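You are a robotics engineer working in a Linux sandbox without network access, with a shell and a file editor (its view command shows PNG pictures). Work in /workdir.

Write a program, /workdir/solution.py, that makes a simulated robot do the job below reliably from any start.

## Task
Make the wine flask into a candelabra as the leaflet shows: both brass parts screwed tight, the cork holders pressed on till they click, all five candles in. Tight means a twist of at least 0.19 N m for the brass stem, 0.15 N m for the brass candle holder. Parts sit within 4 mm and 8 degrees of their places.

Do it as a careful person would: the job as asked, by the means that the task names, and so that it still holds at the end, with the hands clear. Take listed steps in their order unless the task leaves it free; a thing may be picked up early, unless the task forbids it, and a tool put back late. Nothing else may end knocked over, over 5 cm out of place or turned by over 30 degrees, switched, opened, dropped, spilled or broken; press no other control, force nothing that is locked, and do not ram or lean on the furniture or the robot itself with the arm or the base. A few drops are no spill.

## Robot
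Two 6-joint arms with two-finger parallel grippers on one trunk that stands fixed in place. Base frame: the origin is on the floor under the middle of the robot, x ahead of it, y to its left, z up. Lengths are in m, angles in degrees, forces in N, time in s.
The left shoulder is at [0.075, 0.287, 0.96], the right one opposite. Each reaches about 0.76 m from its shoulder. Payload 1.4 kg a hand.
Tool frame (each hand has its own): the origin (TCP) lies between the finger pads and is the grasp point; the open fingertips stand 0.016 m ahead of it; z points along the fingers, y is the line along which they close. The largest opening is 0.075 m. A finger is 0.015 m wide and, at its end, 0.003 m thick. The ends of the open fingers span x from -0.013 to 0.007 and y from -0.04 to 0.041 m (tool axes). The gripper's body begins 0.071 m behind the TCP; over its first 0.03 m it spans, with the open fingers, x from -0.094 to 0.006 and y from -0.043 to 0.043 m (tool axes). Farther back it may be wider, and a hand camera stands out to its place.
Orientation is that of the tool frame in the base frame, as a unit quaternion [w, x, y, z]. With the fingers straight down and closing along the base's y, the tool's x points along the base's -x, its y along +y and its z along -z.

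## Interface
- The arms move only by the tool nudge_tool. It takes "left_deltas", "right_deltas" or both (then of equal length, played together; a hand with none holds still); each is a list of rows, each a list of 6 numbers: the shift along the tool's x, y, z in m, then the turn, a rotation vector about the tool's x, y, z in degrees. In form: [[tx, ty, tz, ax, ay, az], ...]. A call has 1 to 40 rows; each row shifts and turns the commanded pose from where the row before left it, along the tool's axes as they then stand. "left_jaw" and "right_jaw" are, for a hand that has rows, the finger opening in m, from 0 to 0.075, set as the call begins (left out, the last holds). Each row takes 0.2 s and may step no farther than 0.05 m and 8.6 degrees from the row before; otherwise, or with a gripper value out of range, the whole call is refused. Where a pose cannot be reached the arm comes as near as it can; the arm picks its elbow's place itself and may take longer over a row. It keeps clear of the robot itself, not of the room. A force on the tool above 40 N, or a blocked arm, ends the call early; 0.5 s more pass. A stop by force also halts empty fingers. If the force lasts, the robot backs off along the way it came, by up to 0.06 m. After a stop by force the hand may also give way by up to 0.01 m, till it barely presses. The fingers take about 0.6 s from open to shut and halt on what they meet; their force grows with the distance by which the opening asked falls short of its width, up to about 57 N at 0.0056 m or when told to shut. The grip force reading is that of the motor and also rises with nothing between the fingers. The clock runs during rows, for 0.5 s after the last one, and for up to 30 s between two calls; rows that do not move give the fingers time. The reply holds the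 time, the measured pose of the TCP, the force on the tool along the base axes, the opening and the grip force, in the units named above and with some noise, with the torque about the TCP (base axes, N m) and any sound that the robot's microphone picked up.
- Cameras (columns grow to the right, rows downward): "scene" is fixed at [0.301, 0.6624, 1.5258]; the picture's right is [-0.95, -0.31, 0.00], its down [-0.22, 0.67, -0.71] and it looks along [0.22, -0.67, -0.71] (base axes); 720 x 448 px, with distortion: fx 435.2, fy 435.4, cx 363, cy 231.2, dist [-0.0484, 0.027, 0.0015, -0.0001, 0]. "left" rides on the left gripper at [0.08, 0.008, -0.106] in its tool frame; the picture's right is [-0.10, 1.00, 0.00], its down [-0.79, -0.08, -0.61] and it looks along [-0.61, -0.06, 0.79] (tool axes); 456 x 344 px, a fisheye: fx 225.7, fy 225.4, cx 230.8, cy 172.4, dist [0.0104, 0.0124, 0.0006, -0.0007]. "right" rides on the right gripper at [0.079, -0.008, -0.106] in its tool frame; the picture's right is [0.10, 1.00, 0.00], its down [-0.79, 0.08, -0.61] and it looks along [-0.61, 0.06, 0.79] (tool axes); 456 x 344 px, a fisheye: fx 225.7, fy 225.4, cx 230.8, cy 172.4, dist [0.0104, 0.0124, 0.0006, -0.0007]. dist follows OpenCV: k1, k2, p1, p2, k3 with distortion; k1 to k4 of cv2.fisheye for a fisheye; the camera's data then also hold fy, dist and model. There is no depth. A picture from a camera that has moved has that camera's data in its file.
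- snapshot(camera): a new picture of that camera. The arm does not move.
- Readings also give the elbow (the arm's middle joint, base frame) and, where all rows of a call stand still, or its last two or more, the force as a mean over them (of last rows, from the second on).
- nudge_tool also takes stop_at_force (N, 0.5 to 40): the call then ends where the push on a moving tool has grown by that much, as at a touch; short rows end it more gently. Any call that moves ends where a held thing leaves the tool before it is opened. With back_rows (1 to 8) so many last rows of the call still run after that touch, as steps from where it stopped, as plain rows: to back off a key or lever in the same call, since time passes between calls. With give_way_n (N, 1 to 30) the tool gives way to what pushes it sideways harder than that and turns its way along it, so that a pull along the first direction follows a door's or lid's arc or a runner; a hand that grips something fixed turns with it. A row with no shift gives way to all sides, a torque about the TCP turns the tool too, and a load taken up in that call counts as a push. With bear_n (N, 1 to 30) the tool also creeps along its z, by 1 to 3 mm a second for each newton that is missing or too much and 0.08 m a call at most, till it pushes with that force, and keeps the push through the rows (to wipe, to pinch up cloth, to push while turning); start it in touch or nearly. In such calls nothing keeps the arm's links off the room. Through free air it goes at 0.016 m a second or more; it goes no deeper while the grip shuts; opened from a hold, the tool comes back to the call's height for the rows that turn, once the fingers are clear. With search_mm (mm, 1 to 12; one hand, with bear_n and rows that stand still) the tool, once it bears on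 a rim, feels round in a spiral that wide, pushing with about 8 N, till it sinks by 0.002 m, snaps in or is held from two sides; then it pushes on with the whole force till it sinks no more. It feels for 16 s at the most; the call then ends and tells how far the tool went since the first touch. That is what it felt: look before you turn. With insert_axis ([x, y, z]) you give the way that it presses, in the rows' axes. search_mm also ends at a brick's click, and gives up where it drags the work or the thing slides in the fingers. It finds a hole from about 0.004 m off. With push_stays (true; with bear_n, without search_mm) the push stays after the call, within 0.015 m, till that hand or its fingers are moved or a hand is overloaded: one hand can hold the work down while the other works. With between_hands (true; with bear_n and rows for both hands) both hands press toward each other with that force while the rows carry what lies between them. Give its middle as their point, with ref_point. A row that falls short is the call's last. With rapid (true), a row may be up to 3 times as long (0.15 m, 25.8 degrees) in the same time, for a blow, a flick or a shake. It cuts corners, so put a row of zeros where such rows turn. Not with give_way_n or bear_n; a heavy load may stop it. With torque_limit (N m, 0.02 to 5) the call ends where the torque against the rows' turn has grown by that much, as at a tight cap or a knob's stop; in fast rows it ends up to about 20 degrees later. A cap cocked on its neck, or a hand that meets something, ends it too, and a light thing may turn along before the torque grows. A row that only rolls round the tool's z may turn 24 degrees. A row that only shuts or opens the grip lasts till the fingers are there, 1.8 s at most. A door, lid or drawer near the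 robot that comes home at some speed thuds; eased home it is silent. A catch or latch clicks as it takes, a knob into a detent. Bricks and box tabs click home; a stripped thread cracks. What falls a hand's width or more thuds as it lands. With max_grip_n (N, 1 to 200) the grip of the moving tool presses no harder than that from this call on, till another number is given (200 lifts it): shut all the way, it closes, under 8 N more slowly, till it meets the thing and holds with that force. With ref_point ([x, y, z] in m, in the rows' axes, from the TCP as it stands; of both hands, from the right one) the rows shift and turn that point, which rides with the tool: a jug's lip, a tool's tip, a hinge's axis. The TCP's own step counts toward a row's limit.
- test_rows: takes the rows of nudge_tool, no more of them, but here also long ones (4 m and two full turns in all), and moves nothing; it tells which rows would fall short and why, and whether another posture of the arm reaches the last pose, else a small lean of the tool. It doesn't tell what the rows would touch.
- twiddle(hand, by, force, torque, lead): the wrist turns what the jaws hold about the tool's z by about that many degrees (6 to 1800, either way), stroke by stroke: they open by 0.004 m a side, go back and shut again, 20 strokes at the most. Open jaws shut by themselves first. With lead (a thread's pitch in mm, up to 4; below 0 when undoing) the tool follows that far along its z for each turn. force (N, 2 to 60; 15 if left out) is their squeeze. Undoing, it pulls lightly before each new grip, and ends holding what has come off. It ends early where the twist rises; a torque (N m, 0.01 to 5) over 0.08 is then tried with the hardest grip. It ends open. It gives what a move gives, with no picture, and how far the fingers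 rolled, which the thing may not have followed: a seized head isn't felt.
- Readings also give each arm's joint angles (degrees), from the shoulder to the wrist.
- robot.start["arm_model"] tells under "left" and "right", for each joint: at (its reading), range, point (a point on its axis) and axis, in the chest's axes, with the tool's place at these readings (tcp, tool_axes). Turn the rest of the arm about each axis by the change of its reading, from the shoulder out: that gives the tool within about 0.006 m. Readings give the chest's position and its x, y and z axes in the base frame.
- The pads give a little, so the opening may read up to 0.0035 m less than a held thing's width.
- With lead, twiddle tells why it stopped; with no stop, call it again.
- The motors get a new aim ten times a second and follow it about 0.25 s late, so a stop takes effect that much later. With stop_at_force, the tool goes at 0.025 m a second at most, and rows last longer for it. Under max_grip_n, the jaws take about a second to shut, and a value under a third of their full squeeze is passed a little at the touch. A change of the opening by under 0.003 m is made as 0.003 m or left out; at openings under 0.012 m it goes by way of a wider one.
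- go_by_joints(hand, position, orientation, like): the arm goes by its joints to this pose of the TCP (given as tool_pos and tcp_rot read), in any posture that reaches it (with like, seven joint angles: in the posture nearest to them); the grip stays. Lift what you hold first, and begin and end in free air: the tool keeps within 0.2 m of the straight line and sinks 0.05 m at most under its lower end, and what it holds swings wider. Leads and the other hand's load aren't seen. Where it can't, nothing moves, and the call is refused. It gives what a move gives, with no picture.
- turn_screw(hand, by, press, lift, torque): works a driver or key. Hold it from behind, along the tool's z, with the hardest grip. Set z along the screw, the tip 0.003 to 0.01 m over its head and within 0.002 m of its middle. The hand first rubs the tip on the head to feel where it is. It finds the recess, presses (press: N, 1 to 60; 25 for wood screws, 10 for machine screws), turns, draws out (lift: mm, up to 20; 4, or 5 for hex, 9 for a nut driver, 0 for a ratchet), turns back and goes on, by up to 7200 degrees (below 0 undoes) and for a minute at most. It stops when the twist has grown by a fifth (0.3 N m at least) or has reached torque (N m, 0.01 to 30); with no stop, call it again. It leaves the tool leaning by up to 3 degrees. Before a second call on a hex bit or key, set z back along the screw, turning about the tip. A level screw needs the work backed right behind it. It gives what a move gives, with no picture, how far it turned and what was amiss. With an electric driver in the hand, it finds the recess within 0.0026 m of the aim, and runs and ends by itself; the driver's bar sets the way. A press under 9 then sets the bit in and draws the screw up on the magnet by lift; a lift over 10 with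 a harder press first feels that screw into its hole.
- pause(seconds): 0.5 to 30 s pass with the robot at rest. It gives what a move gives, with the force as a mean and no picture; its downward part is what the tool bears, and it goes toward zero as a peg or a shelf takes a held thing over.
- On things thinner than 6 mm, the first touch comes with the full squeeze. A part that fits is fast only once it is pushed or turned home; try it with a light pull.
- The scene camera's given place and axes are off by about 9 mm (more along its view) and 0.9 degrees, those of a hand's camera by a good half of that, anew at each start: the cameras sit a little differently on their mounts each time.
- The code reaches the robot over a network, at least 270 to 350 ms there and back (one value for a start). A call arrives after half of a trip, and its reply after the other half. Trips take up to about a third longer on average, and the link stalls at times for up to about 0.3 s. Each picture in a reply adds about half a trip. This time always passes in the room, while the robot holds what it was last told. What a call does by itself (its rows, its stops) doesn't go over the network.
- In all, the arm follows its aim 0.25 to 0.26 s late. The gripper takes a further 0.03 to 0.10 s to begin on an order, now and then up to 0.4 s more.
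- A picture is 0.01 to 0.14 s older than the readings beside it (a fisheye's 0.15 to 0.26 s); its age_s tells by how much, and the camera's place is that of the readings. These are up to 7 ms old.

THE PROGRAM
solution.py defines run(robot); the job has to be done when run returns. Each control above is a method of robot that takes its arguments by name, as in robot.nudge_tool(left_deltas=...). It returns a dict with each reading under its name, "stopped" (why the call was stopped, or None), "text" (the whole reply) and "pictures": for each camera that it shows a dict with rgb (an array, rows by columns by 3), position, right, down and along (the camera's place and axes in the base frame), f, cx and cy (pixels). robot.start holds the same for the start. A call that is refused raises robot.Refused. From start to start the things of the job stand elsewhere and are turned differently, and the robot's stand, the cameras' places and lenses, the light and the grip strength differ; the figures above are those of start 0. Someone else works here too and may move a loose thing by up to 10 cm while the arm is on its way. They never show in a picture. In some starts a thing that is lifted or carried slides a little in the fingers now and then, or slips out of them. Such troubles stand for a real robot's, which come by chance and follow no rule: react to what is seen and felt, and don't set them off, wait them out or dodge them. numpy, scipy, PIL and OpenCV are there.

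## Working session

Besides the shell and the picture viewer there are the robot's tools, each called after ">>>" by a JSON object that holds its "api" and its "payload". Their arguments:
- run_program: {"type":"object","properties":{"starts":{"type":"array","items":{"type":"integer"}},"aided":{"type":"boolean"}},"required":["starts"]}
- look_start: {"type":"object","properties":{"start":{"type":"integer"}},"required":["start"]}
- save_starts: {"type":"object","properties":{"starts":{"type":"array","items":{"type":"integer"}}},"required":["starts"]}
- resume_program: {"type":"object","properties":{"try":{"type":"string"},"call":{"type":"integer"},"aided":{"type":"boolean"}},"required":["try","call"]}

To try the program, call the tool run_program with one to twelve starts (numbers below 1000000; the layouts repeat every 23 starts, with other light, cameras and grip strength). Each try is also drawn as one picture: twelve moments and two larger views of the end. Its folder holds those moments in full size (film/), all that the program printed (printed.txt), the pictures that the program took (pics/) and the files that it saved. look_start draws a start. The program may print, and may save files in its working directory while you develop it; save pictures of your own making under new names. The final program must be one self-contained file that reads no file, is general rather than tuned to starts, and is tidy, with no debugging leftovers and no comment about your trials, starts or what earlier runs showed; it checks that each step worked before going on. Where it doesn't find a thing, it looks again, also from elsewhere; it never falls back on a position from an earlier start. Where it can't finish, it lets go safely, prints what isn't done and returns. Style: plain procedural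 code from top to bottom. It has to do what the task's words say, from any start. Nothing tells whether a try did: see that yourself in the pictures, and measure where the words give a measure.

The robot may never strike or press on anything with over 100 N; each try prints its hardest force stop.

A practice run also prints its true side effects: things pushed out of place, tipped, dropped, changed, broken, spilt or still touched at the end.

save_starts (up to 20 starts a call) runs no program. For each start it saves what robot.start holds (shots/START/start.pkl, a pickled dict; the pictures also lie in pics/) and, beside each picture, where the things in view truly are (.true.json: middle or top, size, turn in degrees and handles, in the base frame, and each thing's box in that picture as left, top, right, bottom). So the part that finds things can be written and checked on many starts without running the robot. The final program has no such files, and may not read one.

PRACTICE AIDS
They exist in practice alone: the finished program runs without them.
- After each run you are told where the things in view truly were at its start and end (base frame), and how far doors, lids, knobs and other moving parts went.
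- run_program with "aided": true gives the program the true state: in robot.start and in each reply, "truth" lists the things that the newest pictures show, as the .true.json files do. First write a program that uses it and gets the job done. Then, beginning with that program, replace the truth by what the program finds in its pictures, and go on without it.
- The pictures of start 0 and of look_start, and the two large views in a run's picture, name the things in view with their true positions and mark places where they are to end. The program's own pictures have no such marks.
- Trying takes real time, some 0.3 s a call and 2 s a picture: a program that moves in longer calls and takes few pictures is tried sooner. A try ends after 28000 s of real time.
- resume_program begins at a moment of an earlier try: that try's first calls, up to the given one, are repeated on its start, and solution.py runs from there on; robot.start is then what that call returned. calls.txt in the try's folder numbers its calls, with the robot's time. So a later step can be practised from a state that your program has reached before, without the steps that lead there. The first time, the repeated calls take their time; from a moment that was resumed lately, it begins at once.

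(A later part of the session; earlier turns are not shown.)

```bash
cd /workdir && cat src/a_kin.py src/b_motion.py
```

```text
"""Makes the wine flask into a candelabra. Lengths are in mm, angles in degrees, in the base frame."""
import re
from functools import cache

import cv2
import numpy as np
from scipy.linalg import block_diag
from scipy.sparse.csgraph import dijkstra
from scipy.spatial import ConvexHull
from scipy.spatial.distance import cdist
from scipy.spatial.transform import Rotation

# ---------------------------------------------------------------- geometry and kinematics

HANDS = ('left', 'right')
SIDE = {'left': -1.0, 'right': 1.0}
OTHER = {'left': 'right', 'right': 'left'}
SHOULDER = {hand: np.array([60.0, -300 * SIDE[hand], 960.0]) for hand in HANDS}
LIMITS = np.array([[-148, 173], [-88, 118], [2, 175], [-88, 88], [2, 178], [-118, 118.0]])
WRIST_TO_TCP = np.array([44.0, 0.0, 166.3])
UP = np.array([0.0, 0.0, 1.0])
TABLE = 740.0
DICE = np.random.default_rng(0)


def norm(v):
    return np.linalg.norm(v, axis=-1)


def unit(v):
    return v / (norm(v)[..., None] + 1e-12)


def wrap(angle, period=360):
    return (angle + period / 2) % period - period / 2


def heading(v):
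    return np.degrees(np.arctan2(v[..., 1], v[..., 0]))


def level(angle):
    """The level unit vector with this heading."""
    return spin(2, angle)[..., 0]


def turn(vector):
    return cv2.Rodrigues(np.radians(np.asarray(vector, float)))[0]


def turn_vector(matrix):
    return np.degrees(Rotation.from_matrix(matrix).as_rotvec())


def between(a, b):
    return np.degrees(np.arctan2(norm(np.cross(a, b)), np.vecdot(a, b)))


def turn_onto(a, b):
    """The shortest turn that takes direction a to direction b."""
    return turn(unit(np.cross(a, b)) * between(a, b))


def spin(axis, angle):
    """Turns about a coordinate axis, for one angle or an array of them."""
    a = np.radians(angle)
    i, j = (axis + 1) % 3, (axis + 2) % 3
    R = np.zeros(np.shape(a) + (3, 3))
    R[..., axis, axis] = 1
    R[..., i, i] = R[..., j, j] = np.cos(a)
    R[..., j, i] = np.sin(a)
    R[..., i, j] = -R[..., j, i]
    return R


def attitude(yaw, pitch, roll=0):
    """Tool axes: at pitch 0 the fingers point down, at 90 they point level toward yaw."""
    return spin(2, yaw) @ spin(1, 180 - pitch) @ spin(2, roll)


def chain(hand, q):
    """Shoulder, elbow, forearm end, wrist, wrist motor and TCP, and the tool's axes, at joint angles q."""
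    s = SIDE[hand]
    R = spin(2, s * q[..., 0])
    points = [SHOULDER[hand] + R @ [20.0, 0, 0]]
    for angle, link in ((q[..., 1], [0, 0, 264.0]), (q[..., 2] - 90, [245.0, 0, 60]), (q[..., 3], [74.0, 0, 0])):
        R = R @ spin(1, angle)
        points.append(points[-1] + R @ link)
    motor = points[-1] + 64 * R[..., 2]
    R = R @ spin(2, s * (90 - q[..., 4])) @ spin(0, s * q[..., 5]) @ spin(1, 90)
    return points + [motor, points[-1] + R @ WRIST_TO_TCP], R


def forward(hand, q):
    points, R = chain(hand, q)
    return points[-1], R


def inverse(hand, p, R):
    """Joint angles for a tool pose, and how far they are from a limit (below 0: out of reach)."""
    s = SIDE[hand]
    wrist = p - R @ WRIST_TO_TCP - SHOULDER[hand]
    swing = heading(wrist)
    A = spin(2, -swing) @ R
    aside = np.degrees(np.arcsin(np.clip(A[..., 1, 2], -1, 1)))
    dip = -heading(A[..., ::2, 2])
    roll = heading((spin(2, -aside) @ spin(1, -dip) @ A)[..., 1:, 1])
    span = np.stack([norm(wrist[..., :2]) - 20, wrist[..., 2]], -1) - 74 * level(-dip)[..., :2]
    upper, lower = 264.0, np.hypot(245, 60)
    c = (norm(span) ** 2 - upper ** 2 - lower ** 2) / (2 * upper * lower)
    bend = np.degrees(np.arccos(np.clip(c, -1, 1)))
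    shoulder = 90 - heading(span) - heading(lower * level(bend) + [upper, 0, 0])
    elbow = bend + np.degrees(np.arctan2(60, 245))
    q = np.stack([s * swing, shoulder, elbow, dip - shoulder - elbow + 90, 90 - s * aside, s * roll], -1)
    return q, np.minimum(leeway(q), bend - 10 - 100 * np.maximum(c - 1, 0))


def leeway(q):
    return np.minimum(q - LIMITS[:, 0], LIMITS[:, 1] - q).min(-1)


def nudged(values):
    """The values, then copies with each in turn a hundredth larger."""
    return values[..., None, :] + 0.01 * np.eye(values.shape[-1] + 1)[:, 1:]


def jacobian(hand, q, point=(0, 0, 0)):
    """How a point of the tool shifts, and how the tool turns, for each degree of each joint."""
    p, R = forward(hand, nudged(q))
    p = p + R @ np.asarray(point, float)
    return np.c_[p[1:] - p[0], turn_vector(R[1:] @ R[0].T)].T / 0.01


def gravity(hand, q):
    """About the torque (N m) that the arm's weight puts on each joint."""
    (shoulder, elbow, fore, wrist, _, _), R = chain(hand, nudged(q))
    mass_height = (0.6 * shoulder + 1.02 * elbow + 0.52 * fore + 1.27 * wrist + R @ [8.0, 0, 59])[..., 2]
    return -9.8e-3 * (mass_height[..., 1:] - mass_height[..., :1]) / np.radians(0.01)


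# ---------------------------------------------------------------- the arms

FRICTION = np.array([0.42, 1.35, 0.8, 1.0, 0.75, 0.9])     # how far a moving joint trails its command
BACKLASH = np.array([0.165, 0.03, 0.04, 0.03, 0.03, 0.05])  # how far its reading is ahead of it then
STIFFNESS = np.radians([80, 80, 80, 10, 10, 10])           # N m for each degree of lag
MIDDLE = np.array([0, 20, 90, 40, 90, 0])
PINCH = np.array([0.0, 0.0, 10.0])                         # the middle of the rounded fingertips, in tool axes
OPEN = 75.0
ARM = {}
JOB = {}


def begin_arms(robot):
    JOB.update(robot=robot, clicks=0)
    for hand in HANDS:
        ARM[hand] = dict(errors=np.zeros(29), friction=FRICTION, load=0 * UP, held=None, leaning=False)
    take_readings(robot.start)
    for hand in HANDS:
        anchor(hand)


def anchor(hand):
    """Commands the pose that the arm has, so that the program knows exactly where the next rows begin."""
    arm = ARM[hand]
    arm.update(command=np.clip(arm['read'], LIMITS[:, 0] + 1, LIMITS[:, 1] - 1), bias=np.zeros(6))
    p, R = forward(hand, arm['command'])
    try:
        take_readings(JOB['robot'].go_by_joints(
            hand=hand, position=(p / 1000).tolist(), like=np.insert(arm['command'], 2, 0).tolist(),
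            orientation=Rotation.from_matrix(R).as_quat(scalar_first=True).tolist()))
    except JOB['robot'].Refused:
        say('REFUSED')
        arm['command'] = arm['read'].copy()


def take_readings(reply):
    """Joins the rounded joint angles and tool pose of a reply into finer joint angles."""
    for hand, arm in ARM.items():
        q = np.delete(np.array(reply[hand + '_joint angles'], float), 2)
        p, R = forward(hand, q)
        turned = turn_vector(Rotation.from_quat(reply[hand + '_tcp_rot'], scalar_first=True).as_matrix() @ R.T)
        J = jacobian(hand, q)
        miss = np.r_[np.array(reply[hand + '_tool_pos']) * 1000 - p, turned]
        arm['read'] = q + J.T @ np.linalg.solve(J @ J.T + 1.5 * np.eye(6), miss)
        arm['joints'] = arm.get('joints', q).clip(arm['read'] - BACKLASH, arm['read'] + BACKLASH)
        arm['opening'] = reply[hand + '_opening'] * 1000


def lag(hand):
    return ARM[hand]['command'] - ARM[hand]['read']


def joints(hand):
    """The joint readings without the gears' backlash."""
    return ARM[hand]['joints']


def joint_errors(hand, q, errors):
    """Offset, sag under weight, scale error and play of each joint."""
    offset, sag, scale = errors[..., :6], errors[..., 6:12], errors[..., 12:18]
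    return offset + sag * gravity(hand, q) + scale * (q - MIDDLE) / 100 + errors[..., 23:]


def true_pose(hand, q, errors):
    """Where the tool is, given the errors of the joints and the shift and lean of the arm's base."""
    p, R = forward(hand, q + joint_errors(hand, q, errors))
    lean = spin(0, errors[..., 21]) @ spin(1, errors[..., 22])
    return SHOULDER[hand] + errors[..., 18:21] + np.matvec(lean, p - SHOULDER[hand]), lean @ R


def tool(hand):
    return true_pose(hand, joints(hand), ARM[hand]['errors'])


def aim(hand, p, R):
    """The joint readings that put the tool truly at this pose, and their margin."""
    errors = ARM[hand]['errors']
    lean = spin(0, errors[21]) @ spin(1, errors[22])
    q, margin = inverse(hand, SHOULDER[hand] + (p - SHOULDER[hand] - errors[18:21]) @ lean, lean.T @ R)
    q = q - joint_errors(hand, q - errors[:6], errors)
    return q, np.minimum(margin, leeway(q))


def bearing(hand, q):
    """The lag at which the joints rest free of friction: it bears the hand's load and the motors' own bias."""
    return ARM[hand]['bias'] + ARM[hand]['load'] @ np.degrees(jacobian(hand, q, PINCH)[:3]) / 1000 / STIFFNESS


def play(hand, commands, still=1, jaw=None, **options):
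    """Sends joint commands as rows of nudge_tool, and counts the clicks that are heard."""
    arm = ARM[hand]
    path = [arm['command']]
    for q in commands:
        q = np.clip(q, LIMITS[:, 0] + 0.2, LIMITS[:, 1] - 0.2)
        p, R = forward(hand, np.linspace(path[-1], q, 9))
        rows = 8 * max(norm(np.diff(p, axis=0)).max() / 45, norm(turn_vector(R[:-1].mT @ R[1:])).max() / 8)
        path += list(np.linspace(path[-1], q, int(rows) + 2)[1:])
    path += [path[-1]] * still
    p, R = forward(hand, np.array(path))
    rows = np.c_[np.einsum('nij,ni->nj', R[:-1], np.diff(p, axis=0)) / 1000, turn_vector(R[:-1].mT @ R[1:])]
    if jaw is not None:
        options[hand + '_jaw'] = float(np.clip(jaw, 0, OPEN)) / 1000
    for first in range(0, len(rows), 40):
        reply = JOB['robot'].nudge_tool(**{hand + '_deltas': rows[first:first + 40].round(9).tolist()}, **options)
        take_readings(reply)
        leaning = bool(re.search(hand + r' [\w ]*leant', reply['text']))
        bumped = leaning and not arm['leaning']
        arm.update(moved=True, leaning=leaning, command=path[min(first + 40, len(rows))])
        JOB['clicks'] += bool(re.search('heard.*(snap|click)', reply['text']))
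        short = max(map(float, re.findall(r'short by ([\d.]+) m', reply['text'])), default=0)
        for halted in HANDS if reply['stopped'] else [hand] * ('short' in reply['text']):
            anchor(halted)
        if reply['stopped'] or short > 0.012 or bumped:
            raise RuntimeError('the %s arm was stopped: %s' % (hand, reply['stopped'] or 'something is in its way'))


def grip(hand, opening, force=200, still=2):
    play(hand, [], still=still, jaw=opening, max_grip_n=force)


def learn_friction(hand, way, excess):
    """Takes note that joints which went this way trailed their commands by that much more than expected."""
    arm = ARM[hand]
    arm['bias'] = (arm['bias'] + 0.4 * excess * way).clip(-2, 2)
    arm['friction'] = (arm['friction'] + 0.15 * excess * abs(way)).clip(0.7 * FRICTION, 1.4 * FRICTION)


def follow(hand, path, touching=False, **options):
    """Leads the joints along a path, each command ahead of it by the joint's friction."""
    arm, last = ARM[hand], joints(hand)
    lead = arm['command'] - last - bearing(hand, last)
    run, commands = np.zeros(6), []
    for q in path:
        way = np.sign(q - last) * (abs(q - last) > 0.04)
        lead = np.where(way, way * (arm['friction'] + BACKLASH), lead)
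        run = np.where(way * run < 0, 0, run) + (q - last) * abs(way)
        for passed in ([q] if commands else [last, q]):
            commands.append(passed + lead + bearing(hand, passed))
        last = np.where(way, q, last)
    play(hand, commands, **options)
    if not touching:
        way = np.sign(run) * (abs(run) > 0.5)
        learn_friction(hand, way, way * (last - joints(hand)).clip(-1, 1))


def glide(hand, p, R, step=8.0, **options):
    """Moves the tool along a straight line, slower toward its end."""
    p0, R0 = tool(hand)
    swing = turn_vector(R @ R0.T)
    count = int(1.4 * max(norm(p - p0), 4 * norm(swing)) / step) + 2
    shares = 1 - np.linspace(1, 0, count + 1)[1:] ** 1.5
    follow(hand, [aim(hand, p0 + s * (p - p0), turn(s * swing) @ R0)[0] for s in shares], **options)


def relax(hand):
    play(hand, [ARM[hand]['read'] + bearing(hand, joints(hand))])


def tap(hand, step):
    """Turns joints by about a small step with a short pulse; a steady push would make them stick and then jump."""
    q, way = joints(hand), np.sign(step)
    rest = ARM[hand]['read'] + bearing(hand, q)
    play(hand, [rest + way * (ARM[hand]['friction'] + 2.2 * np.sqrt(abs(step))), rest + step / 2], still=0)
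    learn_friction(hand, way, np.sqrt(abs(step)) - np.sqrt((way * (joints(hand) - q)).clip(0)))


def trim(hand, point, target, tolerance, way=UP):
    """Taps the wrist joints till a point of the tool lies on the line that runs this way through the target."""
    flatten = np.c_[np.eye(2), -way[:2] / way[2]]
    unhindered = {key: ARM[hand][key] for key in ('bias', 'friction')}
    for _ in range(14 if tolerance < 1 else 6):
        p, R = tool(hand)
        miss = flatten @ (target - p - R @ point)
        if norm(miss) < tolerance:
            return
        J = flatten @ jacobian(hand, joints(hand), point)[:3, 3:5]
        step = np.linalg.solve(J, miss).clip(-1.2, 1.2)
        tap(hand, np.r_[0, 0, 0, step * (abs(step) * norm(J.T) > 0.6 * tolerance), 0])
        say('    tap', miss.round(1))
    if norm(miss) > 1:
        ARM[hand].update(unhindered)
        relax(hand)


def dip(hand, point, drop):
    """Lowers a point of the tool by the shoulder alone, so that no other joint's friction jerks it aside.
    Where it falls short, it pushes a few newtons harder. Tells whether it got there."""
    q, shoulder = joints(hand), np.eye(6)[1] * np.sign(drop)
    goal = q + shoulder * abs(drop / jacobian(hand, q, point)[2, 1])
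    follow(hand, np.linspace(q, goal, int(abs(drop) / 1.5) + 2)[1:], touching=True)
    for _ in range(4):
        short = (goal - joints(hand)) @ shoulder
        if short < 0.25 or lag(hand)[1] > FRICTION[1] + 0.6:
            break
        play(hand, [ARM[hand]['command'] + shoulder * min(short, 0.4)])
    return short < 0.25


def centre_on(hand, target, tolerance):
    """Takes the fingertips the last few millimetres to a point."""
    for _ in range(3):
        trim(hand, PINCH, target, tolerance)
        drop = spot(hand, PINCH)[2] - target[2]
        if abs(drop) < 1.5 * tolerance:
            return
        dip(hand, PINCH, drop)


def wiggle(hand):
    """Circles the wrist's commands just past its friction, which frees a part that has caught on an edge."""
    rest = ARM[hand]['command'].copy()
    rest[3:5] = (ARM[hand]['read'] + bearing(hand, joints(hand)))[3:5]
    circle = level(np.arange(0, 721, 60))[:, :2] * np.r_[np.linspace(1, 2, 12), 0][:, None]
    play(hand, rest + FRICTION * np.pad(circle, ((0, 0), (3, 1))))
```

```bash
cd /workdir && cat src/c_shapes.py src/d_scene.py
```

```text
# ---------------------------------------------------------------- shapes

STEP = 1.0                                  # spacing of the points along an edge
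FACETS = level(np.arange(24) * 15.0)
NO_SHAPE = dict(sign=np.zeros(0), planes=np.zeros((0, 26, 4)), bounds=np.zeros((0, 7)),
                edges=np.zeros((0, 6)), sides=np.zeros((0, 4)), core=np.zeros((0, 3)))


def along(a, b):
    """Evenly spaced points between a and b."""
    count = int(norm(b - a) / STEP) + 1
    return a + np.outer((np.arange(count) + 0.5) / count, b - a)


def lathe(*profile, x=0.0, sign=1, rims=(0, -1)):
    """Convex pieces turned about an upright axis from (radius, height) pairs; sign -1 makes a hollow."""
    profile = np.array(profile, float)
    pieces = []
    for (r0, z0), (r1, z1) in zip(profile, profile[1:]):
        slope = (r1 - r0) / (z1 - z0)
        walls = np.c_[FACETS - slope * UP, slope * z0 - 0.99 * r0 - x * FACETS[:, 0]]
        sides = along(np.array([x, r0, z0, slope]), np.array([x, r1, z1, slope]))
        pieces.append(dict(sign=[sign], planes=[np.r_[walls, [[0, 0, -1, z0], [0, 0, 1, -z1]]]], sides=sides,
                           bounds=[[x, 0, (z0 + z1) / 2, 0, 0, (z1 - z0) / 2, max(r0, r1)]]))
    for r, z in profile[list(rims)]:
        out = level(np.linspace(0, 360, int(2 * np.pi * r / STEP), endpoint=False))
        pieces.append(dict(edges=np.c_[r * out + [x, 0, z], np.cross(UP, out)]))
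    return pieces


def loft(*sections, sign=1):
    """Convex pieces between level rectangles, each given as (z, x0, x1, y0, y1)."""
    rings = np.array([[(x0, y0, z), (x1, y0, z), (x1, y1, z), (x0, y1, z)] for z, x0, x1, y0, y1 in sections], float)
    lines = [(ring[k - 1], ring[k]) for ring in rings[[0, -1]] for k in range(4)]
    pieces = []
    for lower, upper in zip(rings, rings[1:]):
        corners = np.r_[lower, upper]
        lines += zip(lower, upper)
        pieces.append(dict(sign=[sign], planes=[np.resize(ConvexHull(corners).equations, (26, 4))],
                           bounds=[np.r_[corners.min(0) + corners.max(0), np.ptp(corners, axis=0), 0] / 2]))
    return pieces + [dict(edges=along(np.r_[a, unit(b - a)], np.r_[b, unit(b - a)])) for a, b in lines]


def drum(radius, z0, z1, **options):
    return lathe((radius, z0), (radius, z1), **options)


def bore(radius, z0, z1, **options):
    return drum(radius, z0, z1, sign=-1, **options)


def block(length, width, z0, z1, sign=1):
    return loft(*[(z, -length / 2, length / 2, -width / 2, width / 2) for z in (z0, z1)], sign=sign)


def shape(pieces, colour=None, coloured_from=-np.inf):
    """Joins pieces. The colour is given by the lowest and highest hue, saturation and brightness."""
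    joined = {key: np.concatenate([none] + [piece.get(key, none) for piece in pieces]) for key, none in NO_SHAPE.items()}
    bounds = joined['bounds'] = joined['bounds'][joined['sign'] > 0]
    half = bounds[:, 3:6] + bounds[:, 6:] * [1, 1, 0]
    low, high = (bounds[:, :3] - half).min(0), (bounds[:, :3] + half).max(0)
    points = np.random.default_rng(0).uniform(np.maximum(low, [-np.inf, -np.inf, coloured_from]), high, (600, 3))
    inside = ((joined['planes'] @ np.c_[points, np.ones(600)].T).max(1) < -2).any(0)
    skin = np.concatenate([joined['edges'][::11, :3]] + [r * FACETS[::2] + [x, 0, z] for x, r, z, _ in joined['sides'][::-20]])
    return dict(joined, colour=colour, core=points[inside][:40], skin=skin, middle=(low + high) / 2, size=high - low)


@cache
def fingers(opening, stout=0):
    sections = np.array(FINGER) + [2 * stout, -2 * stout, stout, opening / 2, opening / 2 + stout]
    return shape(loft(*sections) + loft(*sections * [1, 1, 1, -1, -1]), ((-60, 0, 0), (300, 1, 0.55)))


def taper(colour):
    """Its colour is checked most near its ends, whose short edges are easily mistaken for others."""
    heights = np.array([1.5, 2.5, 3.5, 5, 7, 9, 18, 28, 38, 48, 58, 66, 70, 72, 74, 76])
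    core = (heights[:, None, None] * UP + 4 * FACETS[::6]).reshape(-1, 3)
    return dict(shape(lathe((6.5, 0), (6.5, 75), (1.5, 83.5), rims=(0,)), colour), core=core)


def wooden_arm(notch, web, colour):
    pegs = drum(3, 14, 26.4, x=PEG) + drum(3, 14, 26.4, x=-PEG)
    return shape(block(200, 18, 0, 14) + block(18.4, 18, *notch, sign=-1) + bore(3.45, *web) + pegs, colour)


FINGER = (-63.5, -97, 8, 2.2, 23.6), (-56.5, -60, 8.9, 2.1, 23.2), (-14.8, -27, 7.9, 0, 6.4), (12.5, -7.6, 7, 0, 2)
PALM = shape(loft(*[(z, -75, -14, -30, 30) for z in (-200, -100)], *[(z, -105, 8, -55, 55) for z in (-90, -61)]))
PEG = 86.0
WOODEN = ('dark', 'pale')
CANDLES = ('red', 'white')
SLOTS = np.arange(-2, 3) * 36.0
BRASS = (33, 0.48, 0.1), (75, 1, 9)
WOOD = (28, 0.3, 0.35), (58, 0.68, 9)
SHAPES = {
    'flask': shape(lathe((50, 0), (53.5, 12), (58, 28), (63, 46), (64.2, 62), (61.3, 80), (58, 101), rims=(0,))
                   + lathe((52, 101), (47, 110), (35.4, 123), (23.5, 136), (16.4, 151), (13.7, 163), (13.2, 176),
                           rims=(0,))
                   + drum(15.9, 176, 182, rims=()) + drum(13.1, 182, 201, rims=(1,)) + bore(8.6, 182, 201, rims=(1,)),
                   ((75, 0.1, 0.08), (150, 0.6, 0.5)), coloured_from=105),
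    'stem': shape(drum(18, 0, 22) + bore(14.5, 0, 16, rims=(0,)) + drum(3, 22, 82, rims=(1,)), BRASS),
    'pan': shape(drum(29, 0, 10) + bore(27.4, 2.5, 10, rims=(0,)) + drum(9, 2.5, 10.4, rims=(1,))
                 + bore(3.3, 0, 10.4), ((5, 0.33, 0.2), (31, 1, 9))),
    'dark': wooden_arm((7, 14), (0, 7), ((5, 0.18, 0.12), (60, 0.62, 0.7))),
    'pale': wooden_arm((0, 7), (7, 14), WOOD),
    'bead': shape(lathe((10.5, 0), (13, 7), (13, 17), (10.5, 24)) + bore(3.3, 0, 24), ((-35, 0.15, 0.1), (12, 0.7, 1))),
    'dish': shape(drum(22, 0, 9) + bore(20.4, 2, 9, rims=(0,)) + bore(3.4, 0, 2), ((-60, 0, 0.45), (300, 0.11, 9))),
    'holder': shape(drum(13.8, 0, 28) + bore(7.2, 16, 28, rims=(1,)) + bore(3.3, 0, 10, rims=(0,)), BRASS),
    'cork': shape(drum(12, 0, 28) + bore(7.2, 16, 28, rims=(1,)) + bore(3.3, 0, 10, rims=(0,)),
                  ((25, 0.28, 0.15), (64, 0.85, 9))),
    'red': taper(((-25, 0.4, 0.1), (17, 1, 9))),
    'white': taper(((-60, 0, 0.4), (110, 0.25, 9))),
    'rack': shape(block(184, 44, 0, 21), WOOD),
}


# ---------------------------------------------------------------- what is where: a Kalman filter over arms and things

THINGS = []
ERROR_SPREAD = np.r_[[1.2, 1.2, 1.2, 2.5, 2.5, 3], [0, .05, .12, .2, .25, .2], [.3] * 6, [5, 3, 3], [.4, .4]]
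ERROR_MEAN = np.r_[[0] * 6, [0, .05, 0, .4, .6, .1], [.25, .35, .9, .5, .25, 0], [0, 0, 0], [0, 0]]
PLAY = np.array([0.15, 0.15, 0.15, 0.2, 0.2, 0.2])          # what a joint may be off by from one pose to the next
ON_TABLE = np.array([1, 1, 0.005, 0.01, 0.01, 0.4])         # how a thing that stands on the table may be off


def begin_scene(pictures):
    JOB.update(spread=np.diag(np.tile(np.r_[ERROR_SPREAD, PLAY], 2) ** 2), fallen=set(), unseen=np.ones(GRID.shape[:2]))
    for number, hand in enumerate(HANDS):
        arm, picture = ARM[hand], pictures[hand]
        arm.update(at=slice(29 * number, 29 * number + 29), errors=np.r_[ERROR_MEAN, np.zeros(6)], looked=joints(hand))
        p, R = forward(hand, arm['read'])
        axes = Rotation.from_matrix(np.c_[picture['right'], picture['down'], picture['along']]).as_matrix()
        mount = (np.array(picture['position']) * 1000 - p) @ R, R.T @ axes
        arm.update(cast=1, white=np.full(3, 140, np.float32))
        balance(arm, np.float32(picture['rgb']), (55, 0.08, 60), (200, 0.45, 300))
        arm['cast'] = arm['white'] / arm['white'][1]
        arm['camera'] = place(dict(number=-1), hand, *mount, [5, 4, 5, 0.45, 0.45, 0.45])
        for kind, form in (('fingers', fingers(round(arm['opening'], 1))), ('palm', PALM)):
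            arm[kind] = place(dict(number=-1, kind=kind, form=form), hand, np.zeros(3), np.eye(3), np.zeros(6))


def place(thing, parent, p, R, spread):
    """Sets a thing's pose on its parent (None, a hand or a thing), and how far off it may be."""
    if 'at' not in thing:
        thing['at'] = slice(len(JOB['spread']), len(JOB['spread']) + 6)
        JOB['spread'] = np.pad(JOB['spread'], (0, 6))
    thing.update(parent=parent, p=np.array(p, float), R=R)
    JOB['spread'][thing['at']] = JOB['spread'][:, thing['at']] = 0
    loosen(thing, spread)
    return thing


def add(kind, parent, p, R, spread):
    thing = dict(number=len(JOB['spread']), kind=kind, form=SHAPES[kind], belief=0.0, tints=[], mounted=False)
    THINGS.append(place(thing, parent, p, R, spread))
    return thing


def hang(thing, parent, spread):
    """Lets a thing ride on another parent from now on."""
    (p, R), (origin, axes) = pose(thing), pose(parent)
    place(thing, parent, (p - origin) @ axes, axes.T @ R, spread)


def variance(spread):
    """A spread has one number for each unknown, or one column for each way in which they may change together."""
    return np.diag(np.square(spread)) if np.ndim(spread) == 1 else spread @ spread.T


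def loosen(thing, spread):
    JOB['spread'][thing['at'], thing['at']] += variance(spread)


def pose(node):
    if node is None:
        return np.zeros(3), np.eye(3)
    if isinstance(node, str):
        return tool(node)
    p, R = pose(node['parent'])
    return p + R @ node['p'], R @ node['R']


def spot(node, point):
    p, R = pose(node)
    return p + R @ np.asarray(point, float)


def middle(thing):
    return spot(thing, thing['form']['middle'])


def every(*kinds):
    return [thing for thing in THINGS if thing['kind'] in kinds]


def others(*things):
    return [thing for thing in THINGS if thing not in things]


def mounted(*kinds):
    return [thing for thing in every(*kinds) if thing['mounted']]


def rides_on(node, thing):
    return node is thing or (isinstance(node, dict) and rides_on(node['parent'], thing))


def forget(thing):
    THINGS[:] = [other for other in THINGS if not rides_on(other, thing)]


def clearance(points, things):
    """About how far each point is from the nearest of these things."""
    least = np.full(points.shape[:-1], 90.0)
    for thing in things:
        form, (p, R) = thing['form'], pose(thing)
        local = (points - p) @ R
        near = (abs(local - form['middle']) < form['size'] / 2 + 90).all(-1)
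        beyond = abs(local[near][:, None] - form['bounds'][:, :3]) - form['bounds'][:, 3:6]
        aside = norm(beyond[..., :2].clip(0)) - form['bounds'][:, 6]
        least[near] = np.minimum(least[near], np.hypot(aside.clip(0), beyond[..., 2].clip(0)).min(1, initial=90))
    return least


def sensitivity(node, point):
    """How a point that rides on the node shifts, and how the node turns, with each unknown."""
    J = np.zeros((6, len(JOB['spread'])))
    while isinstance(node, dict):
        R = pose(node['parent'])[1]
        lever = np.radians(np.cross(R.T, point - pose(node)[0]).T)
        J[:, node['at']] = np.block([[R, lever], [np.zeros((3, 3)), R]])
        node = node['parent']
    if node:
        p, R = true_pose(node, joints(node), nudged(ARM[node]['errors']))
        p = p + R @ ((point - p[0]) @ R[0])
        J[:, ARM[node]['at']] = np.c_[p[1:] - p[0], turn_vector(R[1:] @ R[0].T)].T / 0.01
    return J


def learn(J, weight, pull, error):
    """Kalman update from a fit with these normal equations and this error of its own."""
    gain = JOB['spread'] @ J.T @ np.linalg.inv(np.eye(len(J)) + weight @ (J @ JOB['spread'] @ J.T + error))
    change = gain @ pull
    JOB['spread'] -= gain @ weight @ J @ JOB['spread']
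    JOB['spread'] = (JOB['spread'] + JOB['spread'].T) / 2
    for arm in ARM.values():
        arm['errors'] = arm['errors'] + change[arm['at']]
    for thing in THINGS + [arm['camera'] for arm in ARM.values()]:
        thing['p'] = thing['p'] + change[thing['at']][:3]
        thing['R'] = turn(change[thing['at']][3:]) @ thing['R']


def allow_for_play():
    """The farther an arm has gone since the last picture, the less is known of its joints' play."""
    for hand, arm in ARM.items():
        kept = np.exp(-norm(joints(hand) - arm['looked']) / 25 - 0.3 * arm.pop('moved', 0))
        play_at = np.arange(29)[23:] + arm['at'].start
        arm['errors'][23:] *= kept
        JOB['spread'][play_at] *= kept
        JOB['spread'][:, play_at] *= kept
        loosen(arm, np.sqrt(1 - kept ** 2) * np.r_[0.01 * ERROR_SPREAD, PLAY])
        arm['looked'] = joints(hand)
        arm['fingers']['form'] = fingers(round(arm['opening'], 1))
```

```bash
cd /workdir && cat src/e_vision.py src/f_survey.py
```

```text
# ---------------------------------------------------------------- matching shapes to pictures

def balance(arm, rgb, *table_colour):
    """Tells from the green table how white looks to an arm's camera."""
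    table = cv2.inRange(cv2.cvtColor(rgb / arm['cast'], cv2.COLOR_RGB2HSV), *table_colour) > 0
    if table.sum() > 2000:
        arm['white'] = np.median(rgb[table], 0) / np.float32([0.78, 1, 0.89])


def develop(hand, raw):
    """Prepares a hand camera's picture: its edges by direction, its colours and its rays."""
    rgb = np.asarray(raw['rgb'], np.float32)
    picture = dict(hand=hand, camera=ARM[hand]['camera'], focal=np.array([raw['f'], raw['fy']]),
                   centre=np.array([raw['cx'], raw['cy']]), bend=np.r_[1, raw['dist']][::-1])
    tone = cv2.GaussianBlur(130 * (rgb / 130) ** 1.9, (0, 0), 0.6) + 25
    tone = picture['tone'] = 2.5 * tone - 1.5 * tone.mean(2, keepdims=True)
    light = 32 * cv2.blur(tone, (5, 5)).mean(2, keepdims=True)
    dx, dy = (cv2.Scharr(tone, -1, *order) / light for order in ((1, 0), (0, 1)))
    across = np.array([((c * dx + s * dy) ** 2).sum(2) for c, s, _ in level(np.arange(8) * 22.5).astype(np.float32)])
    picture['edges'] = across / (across + 3 * np.roll(across, 4, 0) + 0.05 ** 2)
    pixels = np.stack(np.meshgrid(np.arange(rgb.shape[1]), np.arange(rgb.shape[0])), -1)
    flat = (pixels - picture['centre']) / picture['focal']
    angles = np.linspace(0, 1.5, 200)
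    angle = np.interp(norm(flat), angles * np.polyval(picture['bend'], angles ** 2), angles)[..., None]
    picture['rays'] = np.concatenate([unit(flat) * np.sin(angle), np.cos(angle)], -1)
    picture['framed'] = framed(picture, pixels)
    smooth = cv2.GaussianBlur(rgb, (0, 0), 0.8) + 1
    balance(ARM[hand], smooth, (130, 0.15, 50), (175, 0.35, 300))
    hsv = cv2.cvtColor(smooth / ARM[hand]['white'], cv2.COLOR_RGB2HSV)
    hsv[..., 0] = wrap(hsv[..., 0] - 120) + 120
    picture['hsv'] = hsv
    return picture


def coloured(picture, colour):
    return cv2.inRange(picture['hsv'], *np.array(colour, float)) > 0


def framed(picture, pixels):
    size = picture['tone'].shape[1::-1]
    return ((pixels > 2) & (pixels < np.subtract(size, 3))).all(-1) & (norm(pixels - picture['centre']) < 245)


def project(picture, eye, points):
    v = (points - eye[0]) @ eye[1]
    angle = np.arctan2(norm(v[..., :2]), v[..., 2])[..., None]
    return picture['centre'] + picture['focal'] * unit(v[..., :2]) * angle * np.polyval(picture['bend'], angle ** 2)


def behind(form, p, R, eye, points):
    """Which points are hidden from the eye by a shape at this pose."""
    start, ray = (eye - p) @ R, (points - eye) @ R
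    share = np.clip(ray @ (form['middle'] - start) / norm(ray) ** 2, 0, 1)
    near = norm(start + share[:, None] * ray - form['middle']) < norm(form['size']) / 2
    if near.any():
        rate = form['planes'][..., :3] @ ray[near].T + 1e-9
        cut = -(form['planes'] @ np.r_[start, 1])[..., None] / rate
        through = np.where(rate > 0, cut, 1).min(1).clip(0, 1) - np.where(rate < 0, cut, 0).max(1).clip(0, 1)
        near[near] = form['sign'] @ through.clip(0) * norm(ray[near]) > 0.7
    return near


def blockers(hand, *but):
    """All that can be in the way of a hand's camera; the other hand's fingers are taken a little stouter."""
    other = ARM[OTHER[hand]]
    stout = dict(other['fingers'], form=fingers(round(other['opening']), 2))
    things = THINGS + [ARM[hand]['fingers'], ARM[hand]['palm'], stout, other['palm']]
    return [(thing['form'], *pose(thing)) for thing in things if all(thing['at'] != left_out['at'] for left_out in but)]


def in_sight(picture, eye, points, solids):
    clear = framed(picture, project(picture, eye, points))
    for solid in solids:
        clear[clear] = ~behind(*solid, eye[0], points[clear])
    return clear


def outline(form, p, R, eye):
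    """Points and directions of the edges and silhouettes that a shape shows to the eye."""
    local = (eye - p) @ R
    stride = max(1, round(norm(local - form['middle']) / 100 / STEP)) if len(form['planes']) else 1
    x, r, z, slope = form['sides'][::stride].T
    cosine = (r + slope * (local[2] - z)) / np.hypot(local[0] - x, local[1])
    rows = [form['edges'][::stride]]
    for side in (-1, 1):
        out = level(np.degrees(np.arctan2(local[1], local[0] - x) + side * np.arccos(cosine.clip(-1, 1))))
        rows.append(np.c_[r[:, None] * out + np.c_[x, 0 * x, z], slope[:, None] * out + UP][abs(cosine) < 1])
    rows = np.concatenate(rows)
    rows = rows[~behind(form, np.zeros(3), np.eye(3), local, rows[:, :3])]
    return p + rows[:, :3] @ R.T, rows[:, 3:] @ R.T


def as_one(picture, things, focus):
    """What a picture shows of the outlines of several things around a point, as one thing that moves with the first."""
    eye, (p, R), edges = pose(picture['camera']), pose(things[0]), []
    for thing in things:
        points, directions = outline(thing['form'], *pose(thing), eye[0])
        clear = in_sight(picture, eye, points, blockers(picture['hand'], thing))
        edges.append(np.c_[(points - p) @ R, directions @ R][clear & (norm(points - focus) < 0.6 * norm(eye[0] - focus))])
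    form = dict(NO_SHAPE, edges=np.concatenate(edges), middle=(focus - p) @ R, size=np.full(3, 30), rough=True)
    return dict(things[0], form=form, parts=things)


def nearest_edges(picture, pixels, normals, reach):
    """How far along each normal the picture has an edge, and how clear that edge is."""
    steps = np.arange(-reach - 1, reach + 1.1, 0.5)
    sideways = np.array([-1, 0, 1])[:, None, None, None] * (normals[:, None, ::-1] * [1, -1])
    places = (pixels[:, None] + steps[:, None] * normals[:, None] + sideways).astype(np.float32)
    profile = np.mean([cv2.remap(picture['tone'], at, None, cv2.INTER_CUBIC, borderMode=cv2.BORDER_REPLICATE)
                       for at in places], 0)
    slope = norm(profile[:, 2:] - profile[:, :-2]) / profile.mean((1, 2))[:, None]
    before, here, after = slope[:, :-2], slope[:, 1:-1], slope[:, 2:]
    peak = here * ((here >= before) & (here > after))
    offset = steps[2:-2] + 0.25 * (after - before) / np.maximum(2 * here - before - after, 1e-6) * (peak > 0)
    best = np.arange(len(pixels)), (np.sqrt(peak) * np.exp(-(offset / reach) ** 2)).argmax(1)
    return offset[best], peak[best] ** 2 / (peak[best] ** 2 + 0.04 ** 2)


def leverage(normals):
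    """Weights by which the few points at the ends of a long outline count as much as its sides."""
    weights = (normals @ np.linalg.inv(normals.T @ normals / len(normals) + 0.05 * np.eye(2)) * normals).sum(1)
    return weights / weights.sum()


def vote(picture, form, pixels, normals, core, motion):
    """The mix of these motions at which the outline meets most edges and the core most of its colour."""
    mean = motion.mean(0)
    by_shift = mean @ np.linalg.inv(mean.T @ mean + 0.1 * np.eye(2))
    warp = np.matvec((np.eye(len(mean)) - by_shift @ mean.T) @ (motion - mean), normals)
    _, sizes, modes = np.linalg.svd(warp / np.sqrt(len(warp)), full_matrices=False)
    reach = np.minimum(3 * norm(mean.T) + 1, 45).astype(int)
    shifts = np.mgrid[-reach[0]:reach[0] + 1, -reach[1]:reach[1] + 1].reshape(2, -1).T
    last = np.subtract(picture['tone'].shape[1::-1], 1)
    base = -0.008 * norm(shifts @ by_shift.T) ** 2
    if len(core):
        x, y = (core.round().astype(int) + shifts[:, None]).clip(0, last).T
        base += 0.5 * coloured(picture, form['colour'])[y, x].mean(0)
    some = slice(None, None, len(pixels) // 200 + 1)
    way = (heading(normals[some]) / 22.5).round().astype(int)[:, None] % 8
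    steps, results = min(int(1.3 * sizes[0]), 6), []
    for amount in np.arange(-steps, steps + 1) * 2.5 / max(steps, 2):
        x, y = ((pixels + amount * modes[0] @ motion)[some].round().astype(int) + shifts[:, None]).clip(0, last).T
        votes = leverage(normals[some]) @ picture['edges'][way, y, x] + base - 0.008 * amount ** 2
        results.append((votes.max(), amount, by_shift @ shifts[votes.argmax()] + amount * modes[0]))
    return max(results)[2]


def fitting_error(form, R, ray, focal):
    """What blur, shadows and gleams may add to a fit's shift, turn and stoutness."""
    grain = norm(ray) / focal
    shift = ((0.5 if 'rough' in form else 0.15) * grain) ** 2 * np.eye(3) + np.outer(ray, ray) * ((0.4 * grain + 0.5) / form['size'].max()) ** 2
    turned = (55 * grain) ** 2 / (norm(form['size']) ** 2 - form['size'] ** 2)
    return block_diag(shift, R * turned @ R.T, 0.4 ** 2)


def match(picture, form, p, R, spread, solids, focus=None):
    """Fits a shape to the picture, from a pose that may be off by spread (shift and turn at its focus)."""
    eye = pose(picture['camera'])
    pivot = form['middle'] if focus is None else (focus - p) @ R
    centre = p + R @ pivot
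    error = fitting_error(form, R, centre - eye[0], picture['focal'][0])
    spread = np.pad(spread, (0, 1)) + error
    change = np.zeros(7)
    for reach in (0, 4, 3, 2, 1.5, 1.5):
        axes = turn(change[3:6]) @ R
        origin = centre + change[:3] - axes @ pivot
        points, directions = outline(form, origin, axes, eye[0])
        clear = in_sight(picture, eye, points, solids)
        shown = clear.sum() / max(len(clear), 1)
        if focus is not None:
            clear &= norm(points - focus) < 60
        if clear.sum() < 10:
            return dict(score=0, colour=0, shown=0, surprise=0, merit=0)
        points, directions = points[clear], directions[clear]
        pixels = project(picture, eye, points)
        by_shift = (project(picture, eye, points[:, None] + 0.1 * np.eye(3)) - pixels[:, None]) / 0.1
        by_turn = np.radians(np.cross((points - centre - change[:3])[..., None], by_shift, axis=1))
        motion = np.concatenate([by_shift, by_turn], 1)
        normals = unit(np.vecmat(directions, by_shift))[:, ::-1] * [1, -1]
        core = origin + form['core'] @ axes.T
        core = project(picture, eye, core[in_sight(picture, eye, core, solids)])
        if not reach:
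            unit_changes = np.linalg.cholesky(spread[:6, :6])
            change[:6] = unit_changes @ vote(picture, form, pixels, normals, core, unit_changes.T @ motion)
            continue
        outward = np.sign(((pixels - project(picture, eye, centre + change[:3])) * normals).sum(1))
        J = np.c_[np.matvec(motion, normals), outward]
        pixels = pixels + change[6].clip(-1, 1) * outward[:, None] * normals
        offset, clarity = nearest_edges(picture, pixels, normals, reach)
        weights = clarity / (1 + (offset / (0.4 * reach)) ** 2) / (0.6 ** 2 + len(J) / 400)
        weight, pull = J.T * weights @ J, J.T * weights @ (offset + J @ change)
        change = spread @ np.linalg.solve(np.eye(7) + weight @ spread, pull)
    x, y = pixels.round().astype(int).T
    aligned = picture['edges'][(heading(normals) / 22.5).round().astype(int) % 8, y, x]
    x, y = core.round().astype(int).T
    score = leverage(normals) @ (np.sqrt(clarity * aligned) * np.exp(-offset ** 2))
    surprise = change @ np.linalg.solve(spread, change)
    return dict(p=origin, R=axes, weight=weight, pull=pull, error=error, pixels=pixels, shown=shown, change=change,
                score=score, surprise=surprise, merit=score - 0.004 * surprise, tints=picture['hsv'][y, x],
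                colour=coloured(picture, form['colour'])[y, x].mean() if len(core) else 1)


def track(picture, thing, focus=None, least=0.5, upset=None, of=None):
    """Looks for a thing where it is expected and learns from a good fit. If it fits poorly there,
    it may have been upset by that much, itself or with the thing that it is part of."""
    centre = middle(thing) if focus is None else focus
    J = sensitivity(thing, centre) - sensitivity(picture['camera'], centre)
    spread, solids = J @ JOB['spread'] @ J.T, blockers(picture['hand'], *thing.get('parts', [thing]))
    fit = dict(match(picture, thing['form'], *pose(thing), spread, solids, focus), upset=False)
    if upset is not None and fit['merit'] < (0.72 if focus is None else least):
        own = J[:, (of or thing)['at']]
        other = match(picture, thing['form'], *pose(thing), spread + own @ variance(upset) @ own.T, solids, focus)
        if other['merit'] > fit['merit'] + 0.08 + 0.5 * max(fit['colour'] - other['colour'], 0):
            fit = dict(other, upset=True)
    fit['good'] = fit['score'] > least + 0.05 * fit['upset'] and fit['surprise'] < 30
    fit['good'] &= thing['parent'] is not None or focus is not None or (fit['colour'] > 0.3 and fit['shown'] > 0.4)
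    if fit['good']:
        if fit['upset']:
            loosen(of or thing, upset)
        doubt = max(1, 9 - 10 * fit['score']) * max(1, fit['surprise'] / 6)
        learn(np.pad(J, ((0, 1), (0, 0))), fit['weight'] / doubt, fit['pull'] / doubt, fit['error'] * doubt)
    note(picture, thing, fit)
    return fit


def photograph(hand):
    allow_for_play()
    return develop(hand, JOB['robot'].snapshot(camera=hand)['pictures'][hand])


# ---------------------------------------------------------------- finding the things on the table

KIT = dict(flask=1, rack=1, pan=1, bead=1, stem=1, pale=1, dark=1, dish=5, holder=1, cork=4, red=4, white=1)
NAMES = dict(flask='flask', rack='candle rack', pan='copper pan', bead='bead', stem='brass stem', pale='pale arm',
             dark='dark arm', dish='drip dish', holder='brass holder', cork='cork holder', red='red candle',
             white='white candle')
TWINS = {('cork', 'holder'): ([0.01, 1, 0], 1.03), ('dark', 'pale'): ([0, 0, 1], 0.66)}
TABLE_GREEN = (125, 0.14, 0.4), (178, 0.36, 9)
TABLE_LILAC = (235, 0.14, 0.4), (285, 0.4, 9)
PAPER = (-60, 0, 0.4), (300, 0.13, 9)
ON_ITS_ROD = spin(1, 104)                   # the stem when it lies on its cap's edge and the end of its rod
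CELL = 5
GRID = np.stack(np.mgrid[100:950:CELL, -660:650:CELL, TABLE:TABLE + 1], -1)[:, :, 0]


def ground(picture, height=0.0):
    """Where each pixel's ray comes down to this height over the table."""
    eye, axes = pose(picture['camera'])
    rays = picture['rays'] @ axes.T
    return eye + rays * (TABLE + height - eye[2]) / np.minimum(rays[..., 2:], -0.01)


def bare(picture):
    return (coloured(picture, TABLE_GREEN) | coloured(picture, TABLE_LILAC)) & picture['framed']


def on_grid(layer, points):
    cells = ((points - GRID[0, 0])[..., :2] / CELL + 0.5).clip(0, np.subtract(layer.shape, 1)).astype(int)
    return layer[cells[..., 0], cells[..., 1]]


def depth_in(region):
    return CELL * cv2.distanceTransform(np.uint8(region), cv2.DIST_L2, 5).clip(0, 200)


def chart(picture):
    """Maps the table: how far each cell is from its edge, from anything on it and from the leaflet."""
    eye = pose(picture['camera'])
    layers = np.uint8(np.dstack([bare(picture), coloured(picture, PAPER)]))
    layers = cv2.remap(layers, project(picture, eye, GRID).astype(np.float32), None, cv2.INTER_NEAREST)
    layers *= norm(GRID - eye[0])[..., None] < 2 * (eye[0][2] - TABLE)
    JOB['bare'] = JOB.get('bare', False) | (cv2.morphologyEx(layers[..., 0], cv2.MORPH_OPEN, np.ones((4, 4))) > 0)
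    paper = cv2.morphologyEx(layers[..., 1], cv2.MORPH_CLOSE, np.ones((3, 3)))
    JOB['paper'] = JOB.get('paper', False) | (cv2.morphologyEx(paper, cv2.MORPH_OPEN, np.ones((4, 4))) > 0)
    table = np.zeros_like(paper)
    wide = np.argwhere(cv2.morphologyEx(np.uint8(JOB['bare']), cv2.MORPH_OPEN, np.ones((15, 15))))
    if len(wide):
        cv2.fillConvexPoly(table, cv2.convexHull(np.int32(wide[:, ::-1])), 1)
    _, labels, stats, _ = cv2.connectedComponentsWithStats(np.uint8(JOB['paper'] & ~JOB['bare']))
    leaflet = (labels > 0) & (stats[labels, cv2.CC_STAT_AREA] > 400) & (GRID[..., 0] > 450)
    clutter = cv2.morphologyEx(table * ~JOB['bare'] * (abs(GRID[..., 1] + 100) > 450), cv2.MORPH_OPEN, np.ones((12, 12)))
    JOB.update(inside=depth_in(np.pad(table[1:-1, 1:-1], 1)), free=depth_in(JOB['bare']),
               leaflet=depth_in(~leaflet), clutter=depth_in(clutter == 0))


def unexplained(picture):
    """The pixels that look at the table and show no known thing."""
    points = ground(picture)[::2, ::2]
    clear = on_grid(JOB['inside'], points) > 10
    clear[clear] = in_sight(picture, pose(picture['camera']), points[clear], blockers(picture['hand']))
    return cv2.erode(cv2.resize(np.uint8(clear), picture['tone'].shape[1::-1]), np.ones((3, 3))) > 0


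def settle(kind, centre, R):
    """The nearest pose in which a part with its middle over this point rests on the table."""
    form = SHAPES[kind]
    if abs(R[2, 2]) > 0.7:
        R = turn_onto(R[:, 2], np.sign(R[2, 2]) * UP) @ R
    elif kind in WOODEN:
        R = turn_onto(R[:, 1], np.sign(R[2, 1]) * UP) @ R
    else:
        R = spin(2, heading(R[:, 2])) @ (ON_ITS_ROD if kind == 'stem' and R[2, 2] < -0.12 else spin(1, 90))
    centres, halves, radii = np.split(form['bounds'], [3, 6], 1)
    lowest = (centres @ R[2] - halves @ abs(R[2]) - radii[:, 0] * norm(R[2, :2])).min()
    return np.r_[(centre - R @ form['middle'])[:2], TABLE - lowest], R


def resting(kind, points, fallen):
    """The poses in which a part may rest so as to cover these points."""
    form = SHAPES[kind]
    lengthwise = heading(np.linalg.eigh(np.cov(points[:, :2].T))[1][:, 1])
    ways = [spin(2, lengthwise)]
    if kind in CANDLES:
        ways += list(spin(2, lengthwise + np.array([0, 180])) @ spin(1, 90))
    elif kind == 'stem' or (fallen and kind in ('bead', 'holder', 'cork')):
        for lying in [spin(1, 90)] + [ON_ITS_ROD] * (kind == 'stem'):
            ways += list(spin(2, np.arange(0, 360, 20)) @ lying)
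    elif fallen and kind in WOODEN:
        ways += list(ways[0] @ spin(0, [-90, 90]))
    if fallen and kind in ('pan', 'dish', 'holder', 'cork', 'dark', 'pale'):
        ways.append(ways[0] @ spin(0, 180))
    return [settle(kind, points.mean(0) + R @ (form['middle'] - form['core'].mean(0)), R) for R in ways]


def likeness(fit):
    """Ranks a fit. A part that is upside down hides its hollow, so its outline fits more easily."""
    return fit['shown'] > 0.7 and fit['score'] + 0.2 * fit['colour'] - 0.15 * (fit['R'][2, 2] < -0.7)


def candidates(picture, kind, clear):
    """Fits of one kind of part to the patches of its colour that the table surrounds."""
    form, solids, eye = SHAPES[kind], blockers(picture['hand']), pose(picture['camera'])[0]
    alike = coloured(picture, form['colour'])
    patches = cv2.morphologyEx(np.uint8(alike & clear), cv2.MORPH_OPEN, np.ones((2, 2)))
    count, labels = cv2.connectedComponents(cv2.morphologyEx(patches, cv2.MORPH_CLOSE, np.ones((4, 4))))
    places = ground(picture, 125 if kind == 'flask' else 0.6 * form['size'].min())
    spread = np.diag((ON_TABLE * (12 + form['size'].max() / 25)) ** 2 + np.array([0, 0, 8, 2, 2, 0]) ** 2)
    for label in range(1, count):
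        points = places[labels == label]
        extent = norm(np.ptp(points, axis=0)) / form['size'].max()
        if len(points) < 25 or not 0.4 < extent < 3.5 or norm(points.mean(0) - eye) > min(560, 3 * (eye[2] - TABLE)):
            continue
        fits = [match(picture, form, p, R, spread, solids) for p, R in resting(kind, points, kind in JOB['fallen'])]
        fit = dict(max(fits, key=likeness), kind=kind)
        note(picture, None, fit)
        if fit['shown'] > 0.7 and fit['score'] > 0.58 - 0.1 * (kind == 'dish') and fit['colour'] > 0.5:
            hull = cv2.fillConvexPoly(np.zeros_like(patches), cv2.convexHull(np.int32(fit['pixels'])), 1)
            ring = cv2.dilate(hull, np.ones((13, 13))) > cv2.dilate(hull, np.ones((7, 7)))
            if bare(picture)[ring].mean() > 0.35 + (alike & ~hull.astype(bool))[ring].mean():
                yield fit


def confirm(thing, fit):
    """Keeps count of how well a thing was seen, and tells parts of one shape apart by their tint."""
    thing['belief'] = min(thing['belief'] + fit['score'], 2 + fit['score'])
    for kinds, (weights, limit) in TWINS.items():
        if thing['kind'] in kinds and len(fit['tints']) > 30:
            thing['tints'].append(np.median(fit['tints'] @ weights))
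            thing['kind'] = kinds[int(np.mean(thing['tints']) > limit)]
            thing['form'] = SHAPES[thing['kind']]


def discover(picture):
    """Adds the parts that the picture shows and that aren't known yet: first those that hide others."""
    eye = pose(picture['camera'])[0]
    small = ['stem', 'pan', 'bead', 'holder', 'cork', 'dish', *JOB['fallen'] & {'red', 'white'}]
    for kinds in (['flask'], ['rack', 'pale', 'dark'], small):
        clear = unexplained(picture)
        fits = [fit for kind in kinds for fit in candidates(picture, kind, clear)]
        for fit in sorted(fits, key=lambda fit: 0.01 * fit['surprise'] - fit['score'] - 0.3 * fit['colour']):
            kind, form = fit['kind'], SHAPES[fit['kind']]
            ray = fit['p'] + fit['R'] @ form['middle'] - eye
            p, R = settle(kind, eye, fit['R'])
            p[:2] += ray[:2] * (p + R @ form['middle'] - eye)[2] / ray[2]
            if clearance(p + form['core'] @ R.T, THINGS).min() < 1:
                continue
            thing = add(kind, None, p, R, ON_TABLE * 5)
            J = sensitivity(picture['camera'], p) * (ON_TABLE > 0.1)[:, None]
            J[:, thing['at']] += np.eye(6)
            JOB['spread'][thing['at']] = J @ JOB['spread']
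            JOB['spread'][:, thing['at']] = JOB['spread'] @ J.T
            for x in SLOTS if kind == 'rack' else ():
                add('red', thing, [x, 0, 5], np.eye(3), [0.5, 0.5, 0.3, 1, 1, 0])
            fit = track(picture, thing, least=0.45)
            if fit['good']:
                confirm(thing, fit)
            else:
                forget(thing)


def find_again(picture, thing):
    """Looks all over the picture for the flask or the rack, which take their parts along when they are moved."""
    riders = [other for other in THINGS if rides_on(other, thing)]
    THINGS[:] = others(*riders)
    fits = list(candidates(picture, thing['kind'], unexplained(picture)))
    THINGS.extend(riders)
    for fit in fits:
        if 8 < norm(fit['p'] - thing['p']) < 130:
            turned = wrap(heading(fit['R'][:, 0]) - heading(thing['R'][:, 0]), 180) * (thing['kind'] == 'rack')
            place(thing, None, np.r_[fit['p'][:2], TABLE], spin(2, turned) @ thing['R'], 8 * ON_TABLE)
            say('FOUND AGAIN', thing['kind'], thing['p'])
            track(picture, thing)


def take_bearings(picture, *but):
    """Tracks what rests on the table, which tells where the camera truly is. Returns the things with their fits."""
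    eye = pose(picture['camera'])[0]
    near = [thing for kind in KIT for thing in every(kind)
            if thing['parent'] is None and thing not in but and norm(thing['p'] - eye) < 560]
    return [(thing, track(picture, thing, least=0.55)) for thing in near]


def study(picture):
    """Takes in all that a picture of the table shows."""
    hand = picture['hand']
    if not ARM[hand]['held']:
        track(picture, ARM[hand]['fingers'], least=0.45)
    for thing, fit in take_bearings(picture):
        if fit['good']:
            confirm(thing, fit)
        elif fit['shown'] > 0.5 and thing['kind'] in ('flask', 'rack') and mounted('flask'):
            find_again(picture, thing)
        elif fit['shown'] > 0.8 and fit['score'] < 0.45:
            thing['belief'] -= 1.2 - fit['colour']
            if thing['belief'] < 0:
                forget(thing)
    chart(picture)
    discover(picture)
    for rack in every('rack'):
        candles = [thing for thing in THINGS if thing['parent'] is rack]
        if len(candles) == len(SLOTS):
            tell_white(picture, candles)
    eye = pose(picture['camera'])
    seen = norm(GRID - eye[0]) < min(520, 2.5 * (eye[0][2] - TABLE))
    seen[seen] = in_sight(picture, eye, GRID[seen], blockers(hand))
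    JOB['unseen'] *= np.where(depth_in(seen) > 20, 0.2, 1)


def tell_white(picture, candles):
    """The white candle is the one that has shown the least red."""
    eye, red = pose(picture['camera']), coloured(picture, SHAPES['red']['colour'])
    for candle in candles:
        points = np.linspace(spot(candle, 25 * UP), spot(candle, 70 * UP), 10)
        points = points[in_sight(picture, eye, points, blockers(picture['hand'], candle))]
        x, y = project(picture, eye, points).round().astype(int).T
        candle['tints'] += list(red[y, x] - 0.5)
    white = min(candles, key=lambda candle: sum(candle['tints']))
    for candle in candles:
        candle['kind'] = 'white' if candle is white else 'red'
        candle['form'] = SHAPES[candle['kind']]
```

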